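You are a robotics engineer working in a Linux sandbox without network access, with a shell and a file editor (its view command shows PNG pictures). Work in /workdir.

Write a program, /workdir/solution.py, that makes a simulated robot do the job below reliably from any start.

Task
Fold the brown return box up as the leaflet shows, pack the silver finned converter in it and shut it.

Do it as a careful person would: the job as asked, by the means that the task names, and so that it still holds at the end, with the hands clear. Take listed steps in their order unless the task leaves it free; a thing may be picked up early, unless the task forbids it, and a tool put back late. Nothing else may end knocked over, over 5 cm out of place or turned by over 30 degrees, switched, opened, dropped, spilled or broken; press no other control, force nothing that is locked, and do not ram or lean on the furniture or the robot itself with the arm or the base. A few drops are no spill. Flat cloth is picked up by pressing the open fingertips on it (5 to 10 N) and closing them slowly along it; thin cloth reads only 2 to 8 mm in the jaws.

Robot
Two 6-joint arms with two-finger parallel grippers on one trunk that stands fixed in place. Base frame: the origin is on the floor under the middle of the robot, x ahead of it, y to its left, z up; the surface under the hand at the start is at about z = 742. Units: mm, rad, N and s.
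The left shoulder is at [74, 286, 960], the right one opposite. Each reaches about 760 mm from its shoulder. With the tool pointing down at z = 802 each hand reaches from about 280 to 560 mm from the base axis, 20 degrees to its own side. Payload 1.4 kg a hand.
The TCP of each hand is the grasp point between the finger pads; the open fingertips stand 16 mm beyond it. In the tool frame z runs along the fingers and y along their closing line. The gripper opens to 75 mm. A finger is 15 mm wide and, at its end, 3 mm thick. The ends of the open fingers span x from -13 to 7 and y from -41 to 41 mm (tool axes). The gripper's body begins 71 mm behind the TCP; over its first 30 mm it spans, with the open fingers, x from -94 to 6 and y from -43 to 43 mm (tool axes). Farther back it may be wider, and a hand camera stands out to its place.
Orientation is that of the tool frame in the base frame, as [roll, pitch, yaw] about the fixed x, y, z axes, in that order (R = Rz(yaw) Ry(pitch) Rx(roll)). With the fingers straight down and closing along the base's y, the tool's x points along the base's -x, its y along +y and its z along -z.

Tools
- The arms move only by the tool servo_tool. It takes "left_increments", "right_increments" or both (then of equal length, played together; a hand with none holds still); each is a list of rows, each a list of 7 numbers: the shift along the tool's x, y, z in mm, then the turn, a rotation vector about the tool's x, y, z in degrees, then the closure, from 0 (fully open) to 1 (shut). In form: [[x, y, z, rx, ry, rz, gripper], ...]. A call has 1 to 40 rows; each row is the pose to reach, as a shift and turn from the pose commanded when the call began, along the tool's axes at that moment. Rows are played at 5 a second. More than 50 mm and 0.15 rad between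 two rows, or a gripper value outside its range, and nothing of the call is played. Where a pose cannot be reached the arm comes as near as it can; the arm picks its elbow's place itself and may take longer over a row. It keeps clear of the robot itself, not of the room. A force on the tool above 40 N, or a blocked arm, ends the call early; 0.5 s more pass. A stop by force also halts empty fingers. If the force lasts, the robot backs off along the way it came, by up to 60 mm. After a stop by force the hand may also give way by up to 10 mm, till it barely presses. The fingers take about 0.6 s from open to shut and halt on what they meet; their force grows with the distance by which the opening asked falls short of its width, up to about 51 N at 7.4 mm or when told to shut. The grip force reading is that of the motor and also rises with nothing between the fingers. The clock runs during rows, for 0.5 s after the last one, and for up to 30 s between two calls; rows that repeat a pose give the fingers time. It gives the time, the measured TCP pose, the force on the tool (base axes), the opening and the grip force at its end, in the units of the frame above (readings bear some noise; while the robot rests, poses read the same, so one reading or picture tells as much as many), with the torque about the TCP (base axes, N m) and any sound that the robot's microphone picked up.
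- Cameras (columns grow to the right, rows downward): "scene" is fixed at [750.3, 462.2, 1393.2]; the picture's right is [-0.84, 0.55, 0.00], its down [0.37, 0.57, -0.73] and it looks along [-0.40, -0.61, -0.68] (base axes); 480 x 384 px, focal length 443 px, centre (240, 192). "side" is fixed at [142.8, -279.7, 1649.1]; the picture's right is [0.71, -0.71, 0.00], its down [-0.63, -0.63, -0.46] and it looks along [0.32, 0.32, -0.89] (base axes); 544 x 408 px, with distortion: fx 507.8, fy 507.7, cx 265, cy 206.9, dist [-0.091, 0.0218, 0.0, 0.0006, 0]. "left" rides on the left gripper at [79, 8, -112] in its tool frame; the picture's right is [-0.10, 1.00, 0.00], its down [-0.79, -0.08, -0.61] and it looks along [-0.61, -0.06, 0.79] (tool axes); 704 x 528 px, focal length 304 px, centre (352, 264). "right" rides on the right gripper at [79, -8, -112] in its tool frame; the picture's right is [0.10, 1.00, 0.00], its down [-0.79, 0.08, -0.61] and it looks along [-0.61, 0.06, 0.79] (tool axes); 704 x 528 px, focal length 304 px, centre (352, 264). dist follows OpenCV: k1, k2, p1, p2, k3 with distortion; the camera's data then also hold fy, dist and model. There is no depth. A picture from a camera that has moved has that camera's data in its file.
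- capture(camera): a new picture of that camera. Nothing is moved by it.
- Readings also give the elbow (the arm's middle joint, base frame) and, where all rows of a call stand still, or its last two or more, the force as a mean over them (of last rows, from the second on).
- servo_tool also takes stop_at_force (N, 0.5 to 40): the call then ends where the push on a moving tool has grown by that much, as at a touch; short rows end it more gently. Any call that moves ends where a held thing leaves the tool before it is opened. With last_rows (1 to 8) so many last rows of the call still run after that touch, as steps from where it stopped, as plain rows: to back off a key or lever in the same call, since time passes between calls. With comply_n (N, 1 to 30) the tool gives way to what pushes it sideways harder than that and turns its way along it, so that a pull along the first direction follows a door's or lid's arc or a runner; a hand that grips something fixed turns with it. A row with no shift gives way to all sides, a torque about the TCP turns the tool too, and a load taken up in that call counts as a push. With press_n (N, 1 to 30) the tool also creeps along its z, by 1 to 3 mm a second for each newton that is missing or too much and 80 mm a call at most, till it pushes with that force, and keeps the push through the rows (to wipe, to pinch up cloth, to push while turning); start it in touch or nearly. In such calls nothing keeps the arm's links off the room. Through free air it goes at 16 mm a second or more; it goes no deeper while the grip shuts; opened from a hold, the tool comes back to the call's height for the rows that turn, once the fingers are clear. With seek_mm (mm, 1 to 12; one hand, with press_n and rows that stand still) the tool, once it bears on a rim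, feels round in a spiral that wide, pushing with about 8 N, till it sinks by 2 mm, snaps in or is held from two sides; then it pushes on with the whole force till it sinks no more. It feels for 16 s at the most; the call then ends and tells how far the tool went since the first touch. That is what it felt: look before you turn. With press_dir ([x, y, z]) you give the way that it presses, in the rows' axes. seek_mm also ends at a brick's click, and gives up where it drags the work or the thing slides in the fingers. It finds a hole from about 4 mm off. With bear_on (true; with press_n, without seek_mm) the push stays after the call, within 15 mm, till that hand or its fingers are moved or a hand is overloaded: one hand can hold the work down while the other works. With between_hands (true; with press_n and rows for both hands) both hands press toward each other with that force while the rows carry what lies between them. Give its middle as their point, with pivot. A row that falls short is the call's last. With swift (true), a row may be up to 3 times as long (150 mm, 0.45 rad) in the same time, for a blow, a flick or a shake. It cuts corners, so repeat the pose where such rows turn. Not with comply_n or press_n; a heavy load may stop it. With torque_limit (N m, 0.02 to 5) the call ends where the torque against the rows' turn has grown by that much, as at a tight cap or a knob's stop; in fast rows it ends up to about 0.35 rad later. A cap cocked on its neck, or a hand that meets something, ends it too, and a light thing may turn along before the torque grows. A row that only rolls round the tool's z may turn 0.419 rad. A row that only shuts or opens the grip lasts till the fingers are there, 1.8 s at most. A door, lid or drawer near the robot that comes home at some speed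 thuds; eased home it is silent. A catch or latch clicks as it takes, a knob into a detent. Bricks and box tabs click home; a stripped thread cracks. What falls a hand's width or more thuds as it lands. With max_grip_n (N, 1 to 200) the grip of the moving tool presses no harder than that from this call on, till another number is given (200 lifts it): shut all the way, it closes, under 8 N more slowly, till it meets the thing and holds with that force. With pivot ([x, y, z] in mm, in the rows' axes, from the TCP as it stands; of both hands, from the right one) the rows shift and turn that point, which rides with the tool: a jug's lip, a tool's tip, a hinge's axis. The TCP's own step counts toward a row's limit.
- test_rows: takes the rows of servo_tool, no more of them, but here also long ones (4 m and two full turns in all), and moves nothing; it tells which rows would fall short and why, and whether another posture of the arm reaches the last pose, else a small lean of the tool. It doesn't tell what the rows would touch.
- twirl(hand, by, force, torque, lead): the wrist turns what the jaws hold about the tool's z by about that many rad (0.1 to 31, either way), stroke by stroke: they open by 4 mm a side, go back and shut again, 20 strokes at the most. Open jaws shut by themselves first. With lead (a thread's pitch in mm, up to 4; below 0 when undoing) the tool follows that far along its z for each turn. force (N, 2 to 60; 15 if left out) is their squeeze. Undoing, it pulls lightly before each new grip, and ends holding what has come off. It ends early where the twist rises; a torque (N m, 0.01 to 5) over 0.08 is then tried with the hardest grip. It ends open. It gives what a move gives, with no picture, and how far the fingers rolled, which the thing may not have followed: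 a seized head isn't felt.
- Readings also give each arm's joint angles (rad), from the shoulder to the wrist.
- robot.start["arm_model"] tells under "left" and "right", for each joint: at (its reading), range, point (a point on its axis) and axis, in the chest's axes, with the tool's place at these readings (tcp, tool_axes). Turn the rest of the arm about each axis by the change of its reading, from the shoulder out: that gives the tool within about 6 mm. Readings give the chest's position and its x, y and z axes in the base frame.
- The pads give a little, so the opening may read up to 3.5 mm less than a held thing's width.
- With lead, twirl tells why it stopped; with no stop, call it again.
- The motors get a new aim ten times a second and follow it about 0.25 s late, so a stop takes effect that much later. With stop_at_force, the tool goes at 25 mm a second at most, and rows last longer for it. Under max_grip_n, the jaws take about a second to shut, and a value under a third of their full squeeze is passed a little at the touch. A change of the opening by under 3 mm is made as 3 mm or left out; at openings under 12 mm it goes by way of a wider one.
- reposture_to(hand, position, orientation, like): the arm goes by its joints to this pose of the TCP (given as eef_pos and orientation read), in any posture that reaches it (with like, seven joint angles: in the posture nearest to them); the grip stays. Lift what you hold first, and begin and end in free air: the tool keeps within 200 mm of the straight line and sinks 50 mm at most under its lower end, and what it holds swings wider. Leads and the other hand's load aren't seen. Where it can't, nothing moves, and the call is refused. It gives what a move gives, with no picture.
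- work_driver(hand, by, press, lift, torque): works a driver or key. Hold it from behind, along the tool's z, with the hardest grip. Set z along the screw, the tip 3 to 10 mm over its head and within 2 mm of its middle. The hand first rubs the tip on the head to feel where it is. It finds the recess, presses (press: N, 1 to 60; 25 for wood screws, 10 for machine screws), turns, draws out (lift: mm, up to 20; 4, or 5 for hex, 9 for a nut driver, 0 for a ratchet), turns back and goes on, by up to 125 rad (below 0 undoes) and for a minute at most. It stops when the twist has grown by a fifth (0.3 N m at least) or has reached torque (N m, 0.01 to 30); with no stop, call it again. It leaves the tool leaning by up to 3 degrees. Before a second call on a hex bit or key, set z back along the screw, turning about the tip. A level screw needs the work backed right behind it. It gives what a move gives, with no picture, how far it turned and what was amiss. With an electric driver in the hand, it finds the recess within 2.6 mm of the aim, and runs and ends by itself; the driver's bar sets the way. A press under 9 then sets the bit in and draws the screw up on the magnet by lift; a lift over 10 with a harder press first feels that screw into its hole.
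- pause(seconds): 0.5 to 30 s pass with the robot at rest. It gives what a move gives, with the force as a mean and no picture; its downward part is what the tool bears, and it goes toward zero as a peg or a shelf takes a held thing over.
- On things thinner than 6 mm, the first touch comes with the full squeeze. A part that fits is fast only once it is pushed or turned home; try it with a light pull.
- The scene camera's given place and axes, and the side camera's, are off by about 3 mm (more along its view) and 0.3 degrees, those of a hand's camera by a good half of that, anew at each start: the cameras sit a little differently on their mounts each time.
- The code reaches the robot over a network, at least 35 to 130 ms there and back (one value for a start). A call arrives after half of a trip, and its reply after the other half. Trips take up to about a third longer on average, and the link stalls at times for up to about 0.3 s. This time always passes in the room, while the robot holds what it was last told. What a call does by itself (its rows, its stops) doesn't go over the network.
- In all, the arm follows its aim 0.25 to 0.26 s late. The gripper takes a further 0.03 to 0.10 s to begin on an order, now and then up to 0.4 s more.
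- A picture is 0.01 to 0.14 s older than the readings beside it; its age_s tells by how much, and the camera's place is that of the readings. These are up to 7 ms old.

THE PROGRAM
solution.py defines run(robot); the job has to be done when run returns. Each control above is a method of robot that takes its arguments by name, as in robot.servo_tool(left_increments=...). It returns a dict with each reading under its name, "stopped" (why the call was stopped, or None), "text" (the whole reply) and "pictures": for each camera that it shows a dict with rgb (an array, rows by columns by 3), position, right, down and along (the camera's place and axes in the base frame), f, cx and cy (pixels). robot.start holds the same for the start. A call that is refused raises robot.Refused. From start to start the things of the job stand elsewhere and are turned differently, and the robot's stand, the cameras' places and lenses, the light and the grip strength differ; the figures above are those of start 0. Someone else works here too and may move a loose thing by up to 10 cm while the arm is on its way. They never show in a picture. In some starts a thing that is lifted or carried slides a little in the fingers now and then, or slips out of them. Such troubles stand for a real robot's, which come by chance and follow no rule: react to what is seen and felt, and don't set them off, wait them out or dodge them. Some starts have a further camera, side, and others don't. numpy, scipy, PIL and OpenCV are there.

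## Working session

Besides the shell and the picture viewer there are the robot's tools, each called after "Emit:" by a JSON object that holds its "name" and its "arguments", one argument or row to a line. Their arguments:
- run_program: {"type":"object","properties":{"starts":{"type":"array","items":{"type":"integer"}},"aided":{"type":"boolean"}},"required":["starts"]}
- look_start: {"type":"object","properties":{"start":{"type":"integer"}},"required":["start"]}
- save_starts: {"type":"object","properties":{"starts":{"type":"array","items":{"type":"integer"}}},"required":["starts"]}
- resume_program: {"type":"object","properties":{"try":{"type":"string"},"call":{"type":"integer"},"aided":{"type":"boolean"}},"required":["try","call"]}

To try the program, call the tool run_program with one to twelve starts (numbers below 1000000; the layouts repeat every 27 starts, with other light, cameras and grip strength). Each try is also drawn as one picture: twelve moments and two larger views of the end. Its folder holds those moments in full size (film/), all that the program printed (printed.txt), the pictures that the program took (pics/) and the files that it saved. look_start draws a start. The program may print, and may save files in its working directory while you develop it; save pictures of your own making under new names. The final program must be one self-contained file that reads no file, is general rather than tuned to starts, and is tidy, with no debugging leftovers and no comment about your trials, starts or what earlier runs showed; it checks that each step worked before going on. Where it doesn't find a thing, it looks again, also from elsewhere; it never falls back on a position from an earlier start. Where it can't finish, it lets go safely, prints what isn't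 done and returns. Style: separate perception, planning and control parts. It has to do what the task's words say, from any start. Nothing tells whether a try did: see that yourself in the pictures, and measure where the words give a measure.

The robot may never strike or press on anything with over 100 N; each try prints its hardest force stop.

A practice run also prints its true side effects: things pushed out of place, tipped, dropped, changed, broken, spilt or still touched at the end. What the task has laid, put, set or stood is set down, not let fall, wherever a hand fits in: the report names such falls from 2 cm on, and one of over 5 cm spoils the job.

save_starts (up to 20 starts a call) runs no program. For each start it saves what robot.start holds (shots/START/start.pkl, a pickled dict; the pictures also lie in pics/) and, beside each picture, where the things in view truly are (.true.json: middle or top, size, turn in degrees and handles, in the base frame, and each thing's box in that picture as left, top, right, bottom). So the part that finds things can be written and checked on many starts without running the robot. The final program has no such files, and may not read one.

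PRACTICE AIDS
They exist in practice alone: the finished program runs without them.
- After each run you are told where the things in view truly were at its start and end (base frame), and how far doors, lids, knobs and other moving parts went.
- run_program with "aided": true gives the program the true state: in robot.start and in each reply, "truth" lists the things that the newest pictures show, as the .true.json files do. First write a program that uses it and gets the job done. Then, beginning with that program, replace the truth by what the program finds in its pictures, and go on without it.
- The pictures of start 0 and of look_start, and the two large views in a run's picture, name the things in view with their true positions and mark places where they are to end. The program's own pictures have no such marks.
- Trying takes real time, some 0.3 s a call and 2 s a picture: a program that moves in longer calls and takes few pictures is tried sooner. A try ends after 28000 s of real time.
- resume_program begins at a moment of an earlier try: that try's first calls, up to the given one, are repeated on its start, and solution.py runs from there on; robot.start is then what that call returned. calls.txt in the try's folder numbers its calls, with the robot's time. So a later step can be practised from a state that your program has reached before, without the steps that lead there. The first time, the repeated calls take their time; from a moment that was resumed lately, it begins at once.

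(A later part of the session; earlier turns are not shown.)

```bash
cd /workdir; for s in 54 60 63 66; do echo == $s; a=$(grep "^== 11" runs/070_start$s/log.txt | sed 's/.*call \([0-9]*\).*/\1/'); b=$(grep "^== 12" runs/070_start$s/log.txt | sed 's/.*call \([0-9]*\).*/\1/'); awk -v a=$a -v b=$b '$1>a+10 && $1<=b' runs/070_start$s/trace.txt | sed 's/ ls[0-9]* / /; s/lbe[-0-9]*//; s/rbe[-0-9]*//' | cut -c1-170; grep -i click runs/070_start$s/log.txt; done
```

```text
== 54
292 r aim (-52 12 6) is (-52 14 3) open 28.1 F[-2.0 -1.2 4.2] o[-0.4 0.3 25.9] | [395.2, 57.8, 88.7] rs89 lfe89 rfe89   fw88 wt92 iw57
293 r aim (-51 12 7) is (-51 14 3) open 15.1 F[1.5 0.2 -0.2] o[0.2 0.7 25.4] | [395.2, 57.8, 88.7] rs87 lfe90 rfe90   fw89 wt73 iw97
294 r aim (-46 15 12) is (-46 15 12) open 14.3 F[-1.3 -0.5 -0.6] o[0.0 -0.7 1.9] | [395.2, 58.0, 88.7] rs87 lfe89 rfe89   fw89 wt72 iw99
295 l aim (30 10 5) is (34 14 2) open 0.0 F[-0.7 -1.3 27.9] o[-0.1 0.1 -1.2] | [395.2, 58.0, 88.7] rs87 lfe89 rfe89   fw89 wt73 iw99
296 r aim (-46 12 16) is (-46 15 16) open 14.3 F[-2.9 -0.8 -4.8] o[-0.2 -0.7 28.2] | [395.2, 58.0, 88.7] rs87 lfe89 rfe89   fw89 wt72 iw98 bw2
297 r aim (-46 12 18) is (-48 15 17) open 8.6 F[0.4 1.3 -3.8] o[-0.3 0.0 29.5] | [395.2, 58.0, 88.7] rs88 lfe90 rfe90   fw90 wt71 iw109 bw2
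298 l aim (30 10 75) is (33 10 60) open 0.0 F[0.8 -0.2 -1.8] o[0.9 0.2 -1.8] | [395.2, 58.0, 88.7] rs88 lfe90 rfe90   fw90 wt72 iw109
299 r aim (-46 12 18) is (-48 15 16) open 8.6 F[0.9 0.1 -0.3] o[-0.3 0.2 -0.8] | [396.0, 58.0, 88.7] rs88 lfe90 rfe90   fw90 wt72 iw108
300 N  F | [396.0, 58.0, 88.7] rs88 lfe90 rfe90   fw90 wt72 iw108
301 l aim (35 45 90) is (35 45 87) open 0.0 F[0.9 0.2 -0.1] o[0.6 0.7 -0.8] | [396.2, 58.0, 88.7] rs88 lfe90 rfe90   fw90 wt72 iw108
302 l aim (-25 55 62) is (-24 55 65) open 0.0 F[0.7 1.6 2.7] o[-0.5 -1.1 -0.4] | [396.4, 58.0, 88.5] rs88 lfe90 rfe90   fw90 wt72 iw108
303 l aim (-50 55 52) is (-48 57 53) open 0.0 F[-2.1 1.4 2.6] o[-2.2 -1.5 -0.5] | [396.4, 58.0, 88.5] rs88 lfe90 rfe90   fw90 wt72 iw108
304 l aim (-51 54 51) is (-50 56 53) open 0.0 F[-1.0 0.8 1.4] o[-0.9 -1.2 -0.1] | [396.6, 58.0, 88.5] rs88 lfe90 rfe90   fw90 wt72 iw108
305 l aim (-50 55 41) is (-49 58 42) open 0.0 F[0.1 -0.6 24.5] o[-1.0 -0.9 -2.2] | [398.6, 59.0, 88.5] rs88 lfe90 rfe90   fw90 wt73 iw107
306 r aim (-46 12 6) is (-46 12 15) open 8.8 F[-0.2 0.1 25.1] o[0.1 -1.1 23.5] | [398.6, 59.0, 88.5] rs88 lfe90 rfe90   fw90 wt80 iw100
307 r aim (-46 12 6) is (-46 12 14) open 8.8 F[0.6 0.4 1.6] o[-1.5 0.6 23.4] | [398.6, 59.0, 88.5] rs88 lfe90 rfe90   fw90 wt80 iw100
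308 l aim (35 65 85) is (25 67 76) open 0.0 F[0.0 -14.1 -8.5] o[-0.5 11.9 6.5] | [388.4, 129.8, 81.2] rs88 lfe90 rfe90   fw90 wt80 iw100
309 r aim (-46 12 10) is (16 25 38) open 21.3 F[-6.0 8.0 4.8] o[2.0 -10.7 -7.2] | [386.6, 118.0, 73.5] rs88 lfe90 rfe90   fw89 wt81 iw98 bw4 lid2
310 r aim (-46 12 10) is (16 25 38) open 21.3 F[-4.6 6.9 3.2] o[2.7 -10.6 -6.7] | [386.6, 118.0, 73.5] rs88 lfe90 rfe90   fw89 wt81 iw98 bw4 lid2
311 r aim (-46 12 10) is (14 23 36) open 25.0 F[-1.7 8.3 3.3] o[2.6 -8.9 -7.5] | [386.4, 118.0, 73.5] rs88 lfe90 rfe90   fw89 wt81 iw98 bw4
312 r aim (-46 4 105) is (-23 10 89) open 24.2 F[8.2 8.5 -1.4] o[0.6 -1.1 -0.7] | [401.4, 77.8, 70.5] rs88 lfe90 rfe90   fw89 wt81 iw98
313 N  F | [401.6, 77.0, 70.0] rs88 lfe90 rfe90   fw89 wt81 iw98
314 l aim (165 36 165) is (163 39 161) open 0.0 F[0.4 0.3 -1.1] o[1.6 1.8 -1.2] | [401.6, 77.0, 70.0] rs88 lfe90 rfe90   fw89 wt81 iw98
315 N  F | [401.6, 77.0, 70.0] rs88 lfe90 rfe90   fw89 wt81 iw98
316 r aim (-165 34 165) is (-166 35 164) open 0.0 F[2.1 1.1 0.2] o[0.4 0.1 -1.8] | [401.7, 77.1, 70.1] lfe90 rfe90  fw89 wt81 iw98
   call 306 heard: click, click
== 60
357 r aim (-52 12 6) is (-50 14 1) open 30.1 F[-2.9 -4.0 4.5] o[1.1 0.8 24.7] | [422.2, 85.0, 90.0] rs90 lfe90 rfe90   fw89 wt98 iw47
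358 r aim (-51 12 7) is (-50 14 3) open 15.7 F[-1.9 -2.2 -2.4] o[2.0 1.4 25.2] | [422.2, 85.0, 90.0] rs88 lfe89 rfe89   fw88 wt75 iw94
359 r aim (-46 12 16) is (-44 13 17) open 15.4 F[5.6 5.9 -7.5] o[1.5 0.8 24.5] | [422.2, 85.6, 90.3] rs88 lfe89 rfe89   fw89 wt74 iw96 bw8
360 r aim (-46 12 18) is (-44 14 16) open 13.8 F[-1.5 1.1 -7.5] o[1.5 1.3 25.7] | [422.2, 85.4, 90.3] rs88 lfe89 rfe89   fw89 wt72 iw99 bw7
361 l aim (29 9 75) is (29 12 71) open 0.0 F[0.3 -0.7 -0.6] o[-4.9 -3.2 0.1] | [408.4, 73.0, 89.3] rs88 lfe89 rfe89   fw89 wt72 iw102
362 r aim (-46 12 18) is (-58 27 27) open 12.5 F[-0.7 -1.0 -0.4] o[0.6 -0.2 -0.1] | [410.4, 72.2, 89.3] rs88 lfe89 rfe89   fw89 wt71 iw102
363 l aim (35 45 90) is (35 47 88) open 0.0 F[2.4 0.2 -1.3] o[2.1 2.4 -0.9] | [409.6, 71.6, 89.6] rs88 lfe90 rfe90   fw89 wt71 iw104
364 l aim (-25 55 62) is (-25 55 64) open 0.0 F[0.0 1.1 0.8] o[0.3 1.3 -1.3] | [409.6, 71.0, 89.3] rs88 lfe90 rfe90   fw89 wt71 iw104
365 l aim (-50 55 52) is (-49 55 52) open 0.0 F[-0.1 0.4 0.0] o[0.6 1.1 -1.2] | [409.6, 71.0, 89.3] rs88 lfe90 rfe90   fw89 wt71 iw104
366 l aim (-50 55 41) is (-32 64 5) open 0.0 F[1.9 -1.9 14.5] o[-5.5 -3.6 -3.1] | [410.2, 75.6, 89.7] rs88 lfe90 rfe90   fw90 wt70 iw110
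367 r aim (-46 12 6) is (-56 26 4) open 9.0 F[-0.5 2.1 19.1] o[2.4 -3.0 13.9] | [409.8, 76.0, 90.0] rs88 lfe90 rfe90   fw90 wt74 iw106
368 r aim (-46 12 6) is (-57 27 3) open 9.0 F[2.4 2.9 -3.1] o[2.2 -2.9 13.7] | [409.8, 76.0, 90.0] rs88 lfe90 rfe90   fw90 wt74 iw106
369 r aim (-46 12 20) is (-55 29 38) open 15.0 F[-4.9 -3.2 0.2] o[1.2 -1.0 14.9] | [409.6, 76.0, 89.8] rs88 lfe90 rfe90   fw90 wt74 iw105
370 r aim (-46 12 18) is (-56 28 40) open 6.7 F[0.1 -0.4 1.0] o[2.2 -2.2 13.9] | [409.6, 76.0, 89.8] rs88 lfe90 rfe90   fw90 wt74 iw105
371 r aim (-46 12 18) is (-54 28 40) open 6.7 F[5.1 2.9 2.2] o[1.8 -2.9 12.6] | [409.6, 76.0, 89.8] rs88 lfe90 rfe90   fw90 wt74 iw105
372 r aim (-46 12 6) is (-56 29 39) open 6.7 F[-1.5 -0.2 29.2] o[2.1 -2.0 13.3] | [409.4, 76.0, 89.8] rs88 lfe90 rfe90   fw90 wt75 iw104
373 r aim (-46 12 6) is (-55 28 40) open 6.7 F[-0.2 0.0 5.6] o[1.1 -1.9 14.8] | [409.4, 76.0, 89.8] rs88 lfe90 rfe90   fw90 wt74 iw104
374 r aim (-46 12 20) is (-53 28 40) open 14.7 F[1.7 1.6 -0.2] o[1.4 -1.6 13.5] | [409.2, 76.0, 90.0] rs88 lfe90 rfe90   fw89 wt75 iw104
375 r aim (-46 12 18) is (-55 29 40) open 6.7 F[0.2 1.2 2.1] o[1.9 -2.6 12.9] | [409.2, 76.0, 90.0] rs88 lfe90 rfe90   fw90 wt75 iw104
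376 r aim (-46 12 18) is (-56 28 40) open 6.7 F[-0.1 0.4 3.1] o[2.0 -0.8 13.1] | [409.2, 76.0, 90.0] rs88 lfe90 rfe90   fw90 wt75 iw104
377 r aim (-46 12 6) is (-56 30 39) open 6.7 F[-1.1 0.1 29.5] o[1.5 -2.6 13.1] | [409.2, 76.0, 90.0] rs88 lfe90 rfe90   fw90 wt76 iw104
378 r aim (-46 12 6) is (-56 28 40) open 6.7 F[0.8 0.8 6.1] o[2.6 -1.4 14.4] | [409.2, 76.0, 90.0] rs88 lfe90 rfe90   fw90 wt76 iw104
379 l aim (35 65 85) is (34 67 81) open 0.0 F[1.4 -1.2 -1.7] o[1.5 0.4 6.6] | [409.2, 76.0, 90.0] rs88 lfe90 rfe90   fw90 wt76 iw104
380 r aim (-46 12 10) is (-58 30 39) open 19.8 F[1.5 0.9 6.1] o[0.7 -0.1 -1.1] | [409.4, 73.0, 89.3] rs88 lfe90 rfe90   fw89 wt75 iw103
381 r aim (-46 12 10) is (-58 30 39) open 19.8 F[1.1 1.3 5.5] o[-0.5 -0.2 -1.3] | [409.4, 73.2, 89.1] rs88 lfe90 rfe90   fw89 wt75 iw103
382 r aim (-46 12 10) is (-58 30 41) open 24.0 F[1.6 0.5 -0.4] o[-0.6 0.0 -1.5] | [409.4, 75.0, 89.3] rs88 lfe90 rfe90   fw89 wt75 iw103
383 r aim (-46 4 105) is (-49 9 89) open 24.0 F[6.4 5.2 -0.4] o[0.1 -0.3 -1.1] | [409.4, 75.0, 89.3] rs88 lfe90 rfe90   fw89 wt75 iw103
384 l aim (166 31 165) is (167 31 164) open 0.0 F[-1.4 -1.0 -0.7] o[2.0 1.9 0.0] | [409.4, 75.0, 89.3] rs88 lfe90 rfe90   fw89 wt75 iw103
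385 N  F | [409.4, 75.0, 89.3] rs88 lfe90 rfe90   fw89 wt75 iw103
386 r aim (-164 39 165) is (-164 40 164) open 0.0 F[2.9 1.8 1.0] o[-0.4 -1.0 -1.2] | [409.3, 75.0, 89.4] lfe90 rfe90  fw89 wt75 iw103
   call 393 heard: click, click
== 63
302 r aim (-3 14 22) is (-24 14 14) open 36.1 F[-3.1 -1.3 6.5] o[-2.1 -0.2 28.5] | [384.6, 66.8, 90.4] rs91 lfe93 rfe93   fw91 wt98 iw46
303 r aim (-52 12 6) is (-50 16 3) open 29.8 F[-4.0 -4.4 4.4] o[-1.2 -0.2 27.2] | [384.6, 66.8, 90.4] rs90 lfe90 rfe90   fw88 wt97 iw48
304 r aim (-46 16 5) is (-46 16 5) open 13.9 F[-0.3 -0.4 0.2] o[0.7 -1.4 0.0] | [384.6, 65.6, 90.4] rs87 lfe89 rfe89   fw89 wt71 iw101
305 l aim (30 10 5) is (34 9 5) open 0.0 F[-0.9 -1.9 28.5] o[-0.2 -0.7 -0.3] | [385.0, 66.0, 90.8] rs87 lfe89 rfe89   fw89 wt71 iw101
306 r aim (-51 12 7) is (-53 15 4) open 13.9 F[-2.7 -2.4 -1.2] o[-1.3 -0.2 28.4] | [385.2, 66.0, 90.8] rs87 lfe89 rfe89   fw89 wt71 iw101
307 r aim (-46 12 16) is (-47 16 20) open 14.0 F[-10.0 -9.2 -2.9] o[-1.7 -1.4 28.5] | [385.4, 66.0, 90.7] rs87 lfe89 rfe89   fw89 wt72 iw98
308 r aim (-46 12 18) is (-48 16 20) open 8.6 F[-4.1 -3.4 -0.3] o[-1.4 -1.1 28.9] | [385.4, 66.0, 90.7] rs88 lfe90 rfe90   fw90 wt70 iw111
309 l aim (30 10 75) is (36 10 61) open 0.0 F[-0.8 0.0 -2.2] o[-2.7 -2.9 0.2] | [385.4, 66.0, 90.7] rs88 lfe90 rfe90   fw90 wt69 iw111
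310 r aim (-46 12 18) is (-45 11 21) open 8.5 F[-1.4 -1.0 -0.1] o[-0.8 0.5 -1.6] | [389.4, 69.6, 90.9] rs88 lfe90 rfe90   fw90 wt69 iw111
311 N  F | [389.4, 69.6, 90.9] rs88 lfe90 rfe90   fw90 wt69 iw111
312 l aim (35 45 90) is (35 46 87) open 0.0 F[1.2 -1.1 -0.6] o[-2.3 -2.2 0.4] | [389.4, 69.6, 90.9] rs88 lfe90 rfe90   fw90 wt69 iw111
313 l aim (-25 55 62) is (-26 55 63) open 0.0 F[-1.4 1.4 2.6] o[-0.8 -1.1 1.3] | [389.4, 69.6, 90.9] rs88 lfe90 rfe90   fw90 wt69 iw111
314 l aim (-50 55 52) is (-49 55 53) open 0.0 F[-2.0 1.5 3.5] o[-1.1 -0.5 1.0] | [389.4, 69.6, 90.9] rs88 lfe90 rfe90   fw90 wt69 iw111
315 l aim (-50 55 41) is (-50 55 44) open 0.0 F[-2.9 0.7 23.7] o[-0.4 -0.5 0.0] | [389.6, 69.0, 90.7] rs88 lfe90 rfe90   fw90 wt70 iw110
316 r aim (-46 12 6) is (-45 11 20) open 8.7 F[-2.8 -2.3 27.3] o[-1.5 0.3 21.6] | [389.6, 69.0, 90.7] rs88 lfe90 rfe90   fw90 wt74 iw107
317 r aim (-46 12 6) is (-45 10 19) open 8.7 F[1.1 -0.3 5.1] o[-1.1 0.8 21.9] | [389.6, 69.0, 90.7] rs88 lfe90 rfe90   fw90 wt74 iw106
318 r aim (-46 12 20) is (-45 14 30) open 14.7 F[4.8 4.4 -0.4] o[-0.8 -0.4 21.5] | [389.6, 69.0, 90.7] rs88 lfe90 rfe90   fw90 wt80 iw99
319 r aim (-46 12 18) is (-44 14 29) open 8.8 F[3.1 2.4 1.3] o[-1.3 -1.0 20.8] | [389.6, 69.0, 90.7] rs88 lfe90 rfe90   fw90 wt80 iw100
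320 r aim (-46 12 18) is (-44 14 29) open 8.8 F[-3.0 -3.6 2.8] o[-0.1 0.0 21.5] | [389.6, 69.0, 90.7] rs88 lfe90 rfe90   fw90 wt80 iw100
321 l aim (35 65 85) is (34 65 83) open 0.0 F[0.1 -1.7 -3.6] o[-1.4 -3.2 2.9] | [389.6, 69.0, 90.7] rs88 lfe90 rfe90   fw90 wt80 iw100
322 r aim (-46 12 10) is (-45 11 13) open 19.8 F[-3.4 -2.7 0.2] o[0.3 0.4 -1.0] | [389.6, 69.0, 90.7] rs88 lfe90 rfe90   fw89 wt80 iw99
323 r aim (-46 12 10) is (-45 11 13) open 19.8 F[-3.1 -2.2 0.6] o[-0.2 -0.6 -1.4] | [389.6, 69.0, 90.7] rs88 lfe90 rfe90   fw89 wt80 iw99
324 r aim (-46 12 10) is (-46 12 11) open 23.8 F[-0.6 -0.2 0.8] o[0.5 0.3 -1.2] | [389.6, 69.0, 90.7] rs88 lfe90 rfe90   fw89 wt80 iw99
325 r aim (-46 4 105) is (-44 7 97) open 23.8 F[3.3 2.4 -0.3] o[-0.4 -1.1 -0.5] | [389.6, 69.0, 90.7] rs88 lfe90 rfe90   fw89 wt80 iw99
326 l aim (165 33 165) is (163 33 162) open 0.0 F[-0.1 0.0 -0.8] o[2.0 1.9 -0.6] | [389.6, 69.0, 90.7] rs88 lfe90 rfe90   fw89 wt80 iw99
327 N  F | [389.6, 69.0, 90.7] rs88 lfe90 rfe90   fw89 wt80 iw99
328 r aim (-165 37 165) is (-165 38 164) open 0.0 F[2.4 1.7 -0.3] o[-0.7 -0.6 -0.6] | [389.7, 69.0, 90.6] lfe90 rfe90  fw89 wt80 iw99
   call 318 heard: click, click
== 66
374 r aim (-7 10 14) is (-28 12 5) open 36.8 F[1.7 2.3 8.9] o[-0.9 1.0 26.8] | [390.8, 81.8, 88.9] rs89 lfe89 rfe89   fw88 wt94 iw64
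375 r aim (-52 12 6) is (-49 12 3) open 30.4 F[-0.8 -1.6 4.8] o[-1.0 0.7 26.6] | [390.8, 81.6, 88.9] rs88 lfe89 rfe89   fw87 wt85 iw59
376 r aim (-51 12 7) is (-50 12 3) open 15.0 F[2.6 1.4 -0.1] o[-1.1 0.8 27.2] | [390.8, 81.6, 88.9] rs87 lfe90 rfe90   fw89 wt73 iw97
377 r aim (-46 12 16) is (-43 12 16) open 15.0 F[6.2 8.0 -5.4] o[-1.2 -0.4 26.6] | [390.8, 82.0, 88.7] rs87 lfe89 rfe89   fw89 wt73 iw98 bw6
378 r aim (-46 12 18) is (-47 12 9) open 8.7 F[2.0 3.2 -4.8] o[-0.9 -0.1 27.1] | [390.8, 81.8, 88.9] rs88 lfe90 rfe90   fw90 wt71 iw109 bw2
379 l aim (34 13 75) is (33 15 73) open 0.0 F[-4.2 -0.4 0.2] o[1.5 1.8 -2.8] | [387.4, 80.0, 88.5] rs88 lfe90 rfe90   fw90 wt72 iw108
380 r aim (-46 12 18) is (-47 13 18) open 9.2 F[6.4 6.1 -0.9] o[0.1 0.3 -0.4] | [389.8, 81.8, 88.9] rs88 lfe90 rfe90   fw90 wt72 iw108
381 l aim (35 45 90) is (34 45 88) open 0.0 F[2.4 0.2 0.2] o[1.2 1.3 0.1] | [389.8, 81.6, 88.9] rs88 lfe90 rfe90   fw90 wt72 iw108
382 l aim (-25 55 62) is (-25 53 63) open 0.0 F[0.9 1.0 2.4] o[-0.6 1.1 -0.1] | [389.8, 81.6, 88.9] rs88 lfe90 rfe90   fw90 wt72 iw108
383 l aim (-50 55 52) is (-48 54 54) open 0.0 F[0.3 1.7 2.7] o[1.3 -0.2 0.0] | [391.4, 78.2, 89.6] rs88 lfe90 rfe90   fw90 wt72 iw108
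384 l aim (-51 56 51) is (-50 53 54) open 0.0 F[0.0 2.0 2.3] o[1.2 0.7 -0.3] | [391.8, 76.8, 89.7] rs88 lfe90 rfe90   fw90 wt72 iw108
385 l aim (-50 55 41) is (-33 60 12) open 0.0 F[1.2 -1.9 16.9] o[0.2 0.8 -1.9] | [394.8, 76.8, 89.6] rs88 lfe90 rfe90   fw90 wt74 iw107 lw4
386 r aim (-46 12 6) is (-50 8 4) open 9.2 F[-2.3 -1.4 23.1] o[2.7 -0.6 15.1] | [395.2, 77.0, 90.0] rs88 lfe90 rfe90   fw90 wt76 iw104
387 r aim (-46 12 6) is (-50 8 4) open 9.2 F[-1.6 -2.0 0.0] o[2.6 -1.8 15.3] | [394.8, 77.2, 89.7] rs88 lfe90 rfe90   fw90 wt76 iw104
388 r aim (-46 12 20) is (-48 15 27) open 15.2 F[1.7 0.1 -1.5] o[2.7 -1.5 16.4] | [394.4, 77.4, 89.6] rs88 lfe90 rfe90   fw90 wt75 iw104 lw2
389 r aim (-46 12 18) is (-49 15 27) open 9.0 F[3.1 0.3 0.3] o[2.1 -1.4 17.5] | [394.0, 77.2, 89.7] rs88 lfe90 rfe90   fw90 wt75 iw106 lw2
390 r aim (-46 12 18) is (-50 15 27) open 8.7 F[-7.1 -6.0 2.2] o[2.8 -2.9 16.2] | [394.0, 77.2, 89.7] rs88 lfe90 rfe90   fw90 wt74 iw106
391 r aim (-46 12 6) is (-49 11 7) open 9.2 F[-0.4 -0.7 22.5] o[3.2 -1.7 16.7] | [393.4, 78.0, 89.8] rs88 lfe90 rfe90   fw90 wt81 iw100
392 r aim (-46 12 6) is (-49 11 6) open 9.0 F[0.1 0.1 0.2] o[3.2 -2.3 16.5] | [393.4, 78.0, 89.8] rs88 lfe90 rfe90   fw90 wt81 iw100
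393 l aim (35 65 85) is (34 67 82) open 0.0 F[1.2 -1.4 -3.4] o[-2.1 -3.2 0.9] | [392.2, 77.2, 90.3] rs88 lfe90 rfe90   fw90 wt81 iw100
394 r aim (-46 12 10) is (-47 11 8) open 20.0 F[3.9 2.3 -0.5] o[0.6 -0.7 -1.1] | [391.8, 77.6, 90.3] rs88 lfe90 rfe90   fw89 wt79 iw99
395 r aim (-46 12 10) is (-47 12 8) open 20.0 F[1.5 0.9 0.0] o[0.9 0.2 -0.9] | [391.8, 77.6, 90.3] rs88 lfe90 rfe90   fw89 wt79 iw99
396 r aim (-46 12 10) is (-47 12 9) open 23.9 F[-1.4 -1.6 -0.5] o[0.5 0.5 -1.1] | [391.8, 77.6, 90.3] rs88 lfe90 rfe90   fw89 wt79 iw99
397 r aim (-46 4 105) is (-51 10 97) open 23.9 F[7.2 5.3 0.3] o[0.6 -0.1 -1.4] | [391.8, 77.6, 90.3] rs88 lfe90 rfe90   fw89 wt79 iw99
398 l aim (165 36 165) is (162 38 163) open 0.0 F[-0.9 -1.2 -1.3] o[2.3 2.4 0.3] | [391.8, 77.6, 90.3] rs88 lfe90 rfe90   fw89 wt79 iw99
399 r aim (-165 34 165) is (-166 35 161) open 0.0 F[1.5 0.8 -0.2] o[-0.6 -1.0 -0.9] | [392.0, 77.7, 90.0] lfe90 rfe90  fw89 wt79 iw99
   call 391 heard: click, click
```

```bash
cd /workdir; head -75 runs/071_start79/trace.txt | sed 's/ ls[0-9]* / /; s/lbe[-0-9]*//; s/rbe[-0-9]*//; s/ o\[[^]]*\]//; s/| \[[^]]*\]/|/' | cut -c1-130; grep -h heard runs/06[6-9]*/log.txt runs/070*/log.txt | sed 's/.*heard/heard/' | sort | uniq -c
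```

```text
293 N  F | lfe85 rfe84  fw54 wt52 iw56
294 N  F | lfe85 rfe84  fw54 wt52 iw56
297 r aim (-163 42 165) is (-163 42 163) open 0.0 F[1.1 1.8 -0.2] | lfe85 rfe84  fw54 wt52 iw56
298 l aim (34 12 72) is (36 8 73) open 0.0 F[-0.1 0.1 1.9] | rs77 lfe85 rfe84   fw54 wt52 iw56
300 l aim (34 12 16) is (34 8 19) open 0.0 F[-0.1 0.4 -0.1] | rs77 lfe85 rfe84   fw54 wt52 iw56
301 l aim (34 12 5) is (35 12 3) open 0.0 F[0.4 -0.6 25.3] | rs83 lfe85 rfe84   fw54 wt52 iw56
303 r aim (-16 12 90) is (-15 11 92) open 0.0 F[-1.3 -1.3 0.3] | rs83 lfe85 rfe84   fw54 wt52 iw56
304 r aim (-16 12 38) is (-16 11 44) open 0.0 F[0.0 0.9 1.2] | rs83 lfe85 rfe84   fw54 wt52 iw56
305 r aim (-80 12 31) is (-96 16 30) open 0.0 F[-3.6 -1.9 0.4] | rs83 lfe85 rfe84   fw9 wt30 iw39
306 r aim (-93 12 31) is (-121 18 26) open 0.0 F[-1.7 1.2 -0.2] | rs83 lfe85 rfe84   wt14 iw25
307 r aim (-72 7 34) is (-115 20 34) open 0.0 F[-6.0 -6.0 1.3] | rs83 lfe85 rfe84   wt19 iw34
308 r aim (-72 2 26) is (-121 18 20) open 0.0 F[-2.1 -2.2 1.5] | rs83 lfe85 rfe84   wt3 iw28
309 r aim (-73 1 29) is (-119 15 20) open 0.0 F[2.9 2.6 -0.5] | rs83 lfe85 rfe84   wt3 iw28
310 r aim (-82 2 23) is (-118 14 10) open 0.0 F[6.0 3.9 0.8] | rs83 lfe85 rfe84   iw15
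311 r aim (-83 2 28) is (-119 14 8) open 0.0 F[0.5 0.6 1.3] | rs83 lfe85 rfe84   iw11
312 r aim (-55 12 90) is (-57 13 87) open 0.0 F[-1.9 -2.5 -0.3] | rs83 lfe85 rfe84   fw14 wt16 iw30
313 r aim (-163 43 165) is (-161 43 163) open 0.0 F[2.0 0.6 0.5] | rs83 lfe85 rfe84   fw14 wt16
315 r aim (-132 12 68) is (-131 11 71) open 42.4 F[0.5 0.7 0.6] | rs83 lfe85 rfe84   fw14 wt16 iw30
316 r aim (-36 12 57) is (-41 13 53) open 42.4 F[-1.7 -2.8 0.8] | rs83 lfe85 rfe84   fw56 wt46 iw55
317 r aim (-25 12 53) is (-32 14 47) open 42.4 F[-2.1 -2.5 1.6] | rs83 lfe88 rfe84   fw58 wt52 iw61
318 r aim (-20 11 58) is (-31 13 45) open 42.6 F[4.6 -0.3 -1.2] | rs83 lfe85 rfe84   fw52 wt28 iw42
319 r aim (-10 9 61) is (-30 14 40) open 42.6 F[-2.5 -4.5 -0.1] | rs83 lfe85 rfe84   fw51 wt28 iw42
320 r aim (-2 8 68) is (-25 14 43) open 42.6 F[2.6 -2.1 -1.3] | rs83 lfe85 rfe84   fw60 wt28 iw42
321 r aim (4 6 69) is (-27 14 35) open 42.5 F[-2.0 -2.1 -0.2] | rs83 lfe85 rfe84   fw54 wt28 iw42
322 r aim (5 6 71) is (-27 15 35) open 42.6 F[-2.4 -4.1 0.1] | rs83 lfe85 rfe84   fw55 wt28 iw42
323 r aim (6 6 64) is (-33 15 24) open 39.6 F[-5.1 -4.9 -0.2] | rs83 lfe85 rfe84   fw48 wt28 iw42
324 r aim (7 6 63) is (-33 15 24) open 39.8 F[-2.3 -2.9 0.1] | rs83 lfe85 rfe84   fw48 wt28 iw42
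325 r aim (6 6 55) is (-42 18 20) open 36.9 F[-3.1 -3.7 0.7] | rs83 lfe85 rfe84   fw46 wt28 iw42
326 r aim (9 5 51) is (-42 18 19) open 36.9 F[-3.6 -4.0 1.1] | rs83 lfe85 rfe84   fw45 wt28 iw42
327 r aim (-52 12 6) is (-81 17 10) open 29.8 F[-1.7 -7.3 8.3] | rs83 lfe85 rfe84   fw39 wt38 iw42
328 r aim (-62 17 18) is (-62 17 18) open 14.0 F[1.6 0.3 0.3] | rs83 lfe85 rfe84   fw62 wt28 iw26
329 l aim (34 12 5) is (37 10 1) open 0.0 F[-1.6 -3.6 29.4] | rs83 lfe85 rfe84   fw63 wt27 iw26
330 r aim (-51 12 7) is (-67 17 18) open 13.7 F[1.1 0.0 3.2] | rs83 lfe85 rfe84   fw63 wt27 iw26
331 r aim (-46 12 16) is (-57 21 21) open 13.3 F[-6.6 -7.5 -1.7] | rs83 lfe85 rfe86   fw70 wt19 iw25
332 r aim (-46 12 18) is (-49 20 24) open 2.3 F[-4.7 -2.9 -0.9] | rs83 lfe90 rfe90   fw90 wt-2 iw7
333 r aim (-46 12 18) is (-48 20 23) open 2.3 F[-1.9 -0.8 2.4] | rs83 lfe90 rfe90   fw90 wt-2 iw7
334 r aim (-46 12 18) is (-50 18 20) open 24.6 F[1.0 0.2 0.3] | rs83 lfe85 rfe86   fw71 wt17 iw26
335 r aim (-46 4 105) is (-47 8 99) open 24.4 F[8.7 5.6 0.3] | rs83 lfe85 rfe85   fw46 wt23 iw31
336 l aim (34 12 5) is (35 11 4) open 0.0 F[-3.3 0.0 2.6] | rs83 lfe85 rfe85   fw45 wt23 iw31
337 l aim (34 12 5) is (37 10 4) open 0.0 F[-3.2 -0.3 4.6] | rs83 lfe85 rfe85   fw45 wt23 iw31
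338 l aim (65 12 105) is (69 15 93) open 0.0 F[3.1 0.4 -2.2] | rs77 lfe85 rfe85   fw45 wt23 iw31
339 N  F | rs77 lfe85 rfe85   fw45 wt23 iw31
340 r aim (-163 43 165) is (-163 44 164) open 0.0 F[3.0 1.2 -0.2] | rs77 lfe85 rfe85   fw45 iw31
341 N  F | rs77 lfe85 rfe85   fw45 iw31
342 l aim (166 27 165) is (165 30 163) open 0.0 F[-0.2 -0.9 -0.9] | lfe85 rfe85   fw45 wt23 iw31
345 l aim (34 12 72) is (35 6 75) open 0.0 F[-0.8 0.0 -0.4] | rs77 lfe85 rfe85   fw45 wt23 iw31
347 l aim (34 12 16) is (33 9 17) open 0.0 F[-1.2 0.1 1.2] | rs77 lfe85 rfe85   fw45 wt23 iw31
348 l aim (34 12 5) is (35 10 3) open 0.0 F[-0.7 -0.7 27.0] | rs83 lfe85 rfe85   fw45 wt23 iw31
350 r aim (-110 12 105) is (-109 12 108) open 42.0 F[0.1 -0.2 -1.4] | rs83 lfe85 rfe85   fw45 wt23 iw31
351 r aim (-42 12 63) is (-45 12 60) open 42.0 F[-1.4 -2.1 0.2] | rs83 lfe85 rfe85   fw67 wt34 iw41
352 r aim (-29 12 59) is (-33 12 54) open 42.0 F[-1.8 -1.5 0.9] | rs83 lfe86 rfe87   fw75 wt40 iw46
353 r aim (-26 12 63) is (-30 13 56) open 42.0 F[-1.6 -2.3 0.8] | rs83 lfe86 rfe87   fw74 wt40 iw46
354 r aim (-18 11 59) is (-25 13 50) open 42.0 F[-1.3 -2.1 1.3] | rs83 lfe86 rfe87   fw74 wt46 iw52
355 r aim (-15 10 62) is (-22 13 51) open 42.0 F[-1.9 -2.3 1.0] | rs83 lfe86 rfe87   fw75 wt45 iw52
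356 r aim (-11 9 56) is (-22 13 43) open 42.2 F[-2.8 -1.5 4.1] | rs83 lfe86 rfe86   fw73 wt50 iw60
357 r aim (-8 8 58) is (-21 13 42) open 42.2 F[-4.3 -3.7 4.5] | rs83 lfe90 rfe87   fw76 wt50 iw60
358 r aim (-5 8 53) is (-21 12 40) open 39.4 F[-2.3 -0.9 4.0] | rs83 lfe90 rfe87   fw77 wt48 iw65
359 r aim (-1 7 52) is (-20 12 36) open 39.4 F[-2.3 -0.9 4.4] | rs84 lfe91 rfe87   fw79 wt49 iw70
360 r aim (-1 7 46) is (-22 13 33) open 36.7 F[-5.4 -3.7 5.4] | rs84 lfe91 rfe88   fw80 wt47 iw76
361 r aim (2 7 45) is (-23 12 29) open 36.5 F[-3.6 -1.6 3.7] | rs86 lfe88 rfe88   fw82 wt51 iw78
362 r aim (-52 12 6) is (-54 12 4) open 28.7 F[0.2 -1.6 5.3] | rs85 lfe89 rfe89   fw87 wt56 iw94
363 r aim (-45 12 4) is (-45 12 4) open 12.7 F[0.3 -0.3 0.7] | rs87 lfe90 rfe90   fw90 wt60 iw114
364 l aim (33 12 5) is (34 10 1) open 0.0 F[-0.1 -1.0 28.0] | rs87 lfe90 rfe90   fw90 wt60 iw114
365 r aim (-51 12 7) is (-51 12 5) open 12.3 F[8.0 5.3 -2.4] | rs87 lfe90 rfe90   fw90 wt60 iw114
366 r aim (-46 12 16) is (-46 13 17) open 12.5 F[-6.6 -6.7 -4.0] | rs87 lfe90 rfe90   fw90 wt57 iw115
367 r aim (-46 12 18) is (-46 14 17) open 8.3 F[-0.4 0.2 0.7] | rs87 lfe90 rfe90   fw91 wt59 iw120
368 l aim (33 12 75) is (36 16 61) open 0.0 F[0.5 -0.3 -2.0] | rs87 lfe90 rfe90   fw91 wt60 iw120
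369 r aim (-46 12 18) is (-46 13 17) open 8.3 F[6.3 3.9 1.1] | rs87 lfe90 rfe90   fw91 wt60 iw120
370 N  F | rs87 lfe90 rfe90   fw91 wt60 iw120
371 l aim (35 45 90) is (35 46 88) open 0.0 F[1.6 0.2 -1.6] | rs87 lfe90 rfe90   fw91 wt60 iw120
372 l aim (-25 55 62) is (-25 57 65) open 0.0 F[0.1 1.4 1.1] | rs87 lfe90 rfe90   fw91 wt60 iw120
373 l aim (-50 55 52) is (-48 56 53) open 0.0 F[-0.5 1.4 3.5] | rs87 lfe90 rfe90   fw91 wt60 iw120
374 l aim (-51 54 51) is (-50 56 52) open 0.0 F[0.4 1.3 1.1] | rs87 lfe90 rfe90   fw91 wt60 iw120
375 l aim (-50 55 41) is (-49 55 43) open 0.0 F[-2.3 2.0 24.4] | rs87 lfe90 rfe90   fw91 wt60 iw119
376 r aim (-46 12 6) is (-46 13 17) open 8.5 F[-0.7 -0.5 26.8] | rs87 lfe90 rfe90   fw91 wt61 iw118
      7 heard: click, clickgrep: runs/06[6-9]*/log.txt: No such file or directory
```

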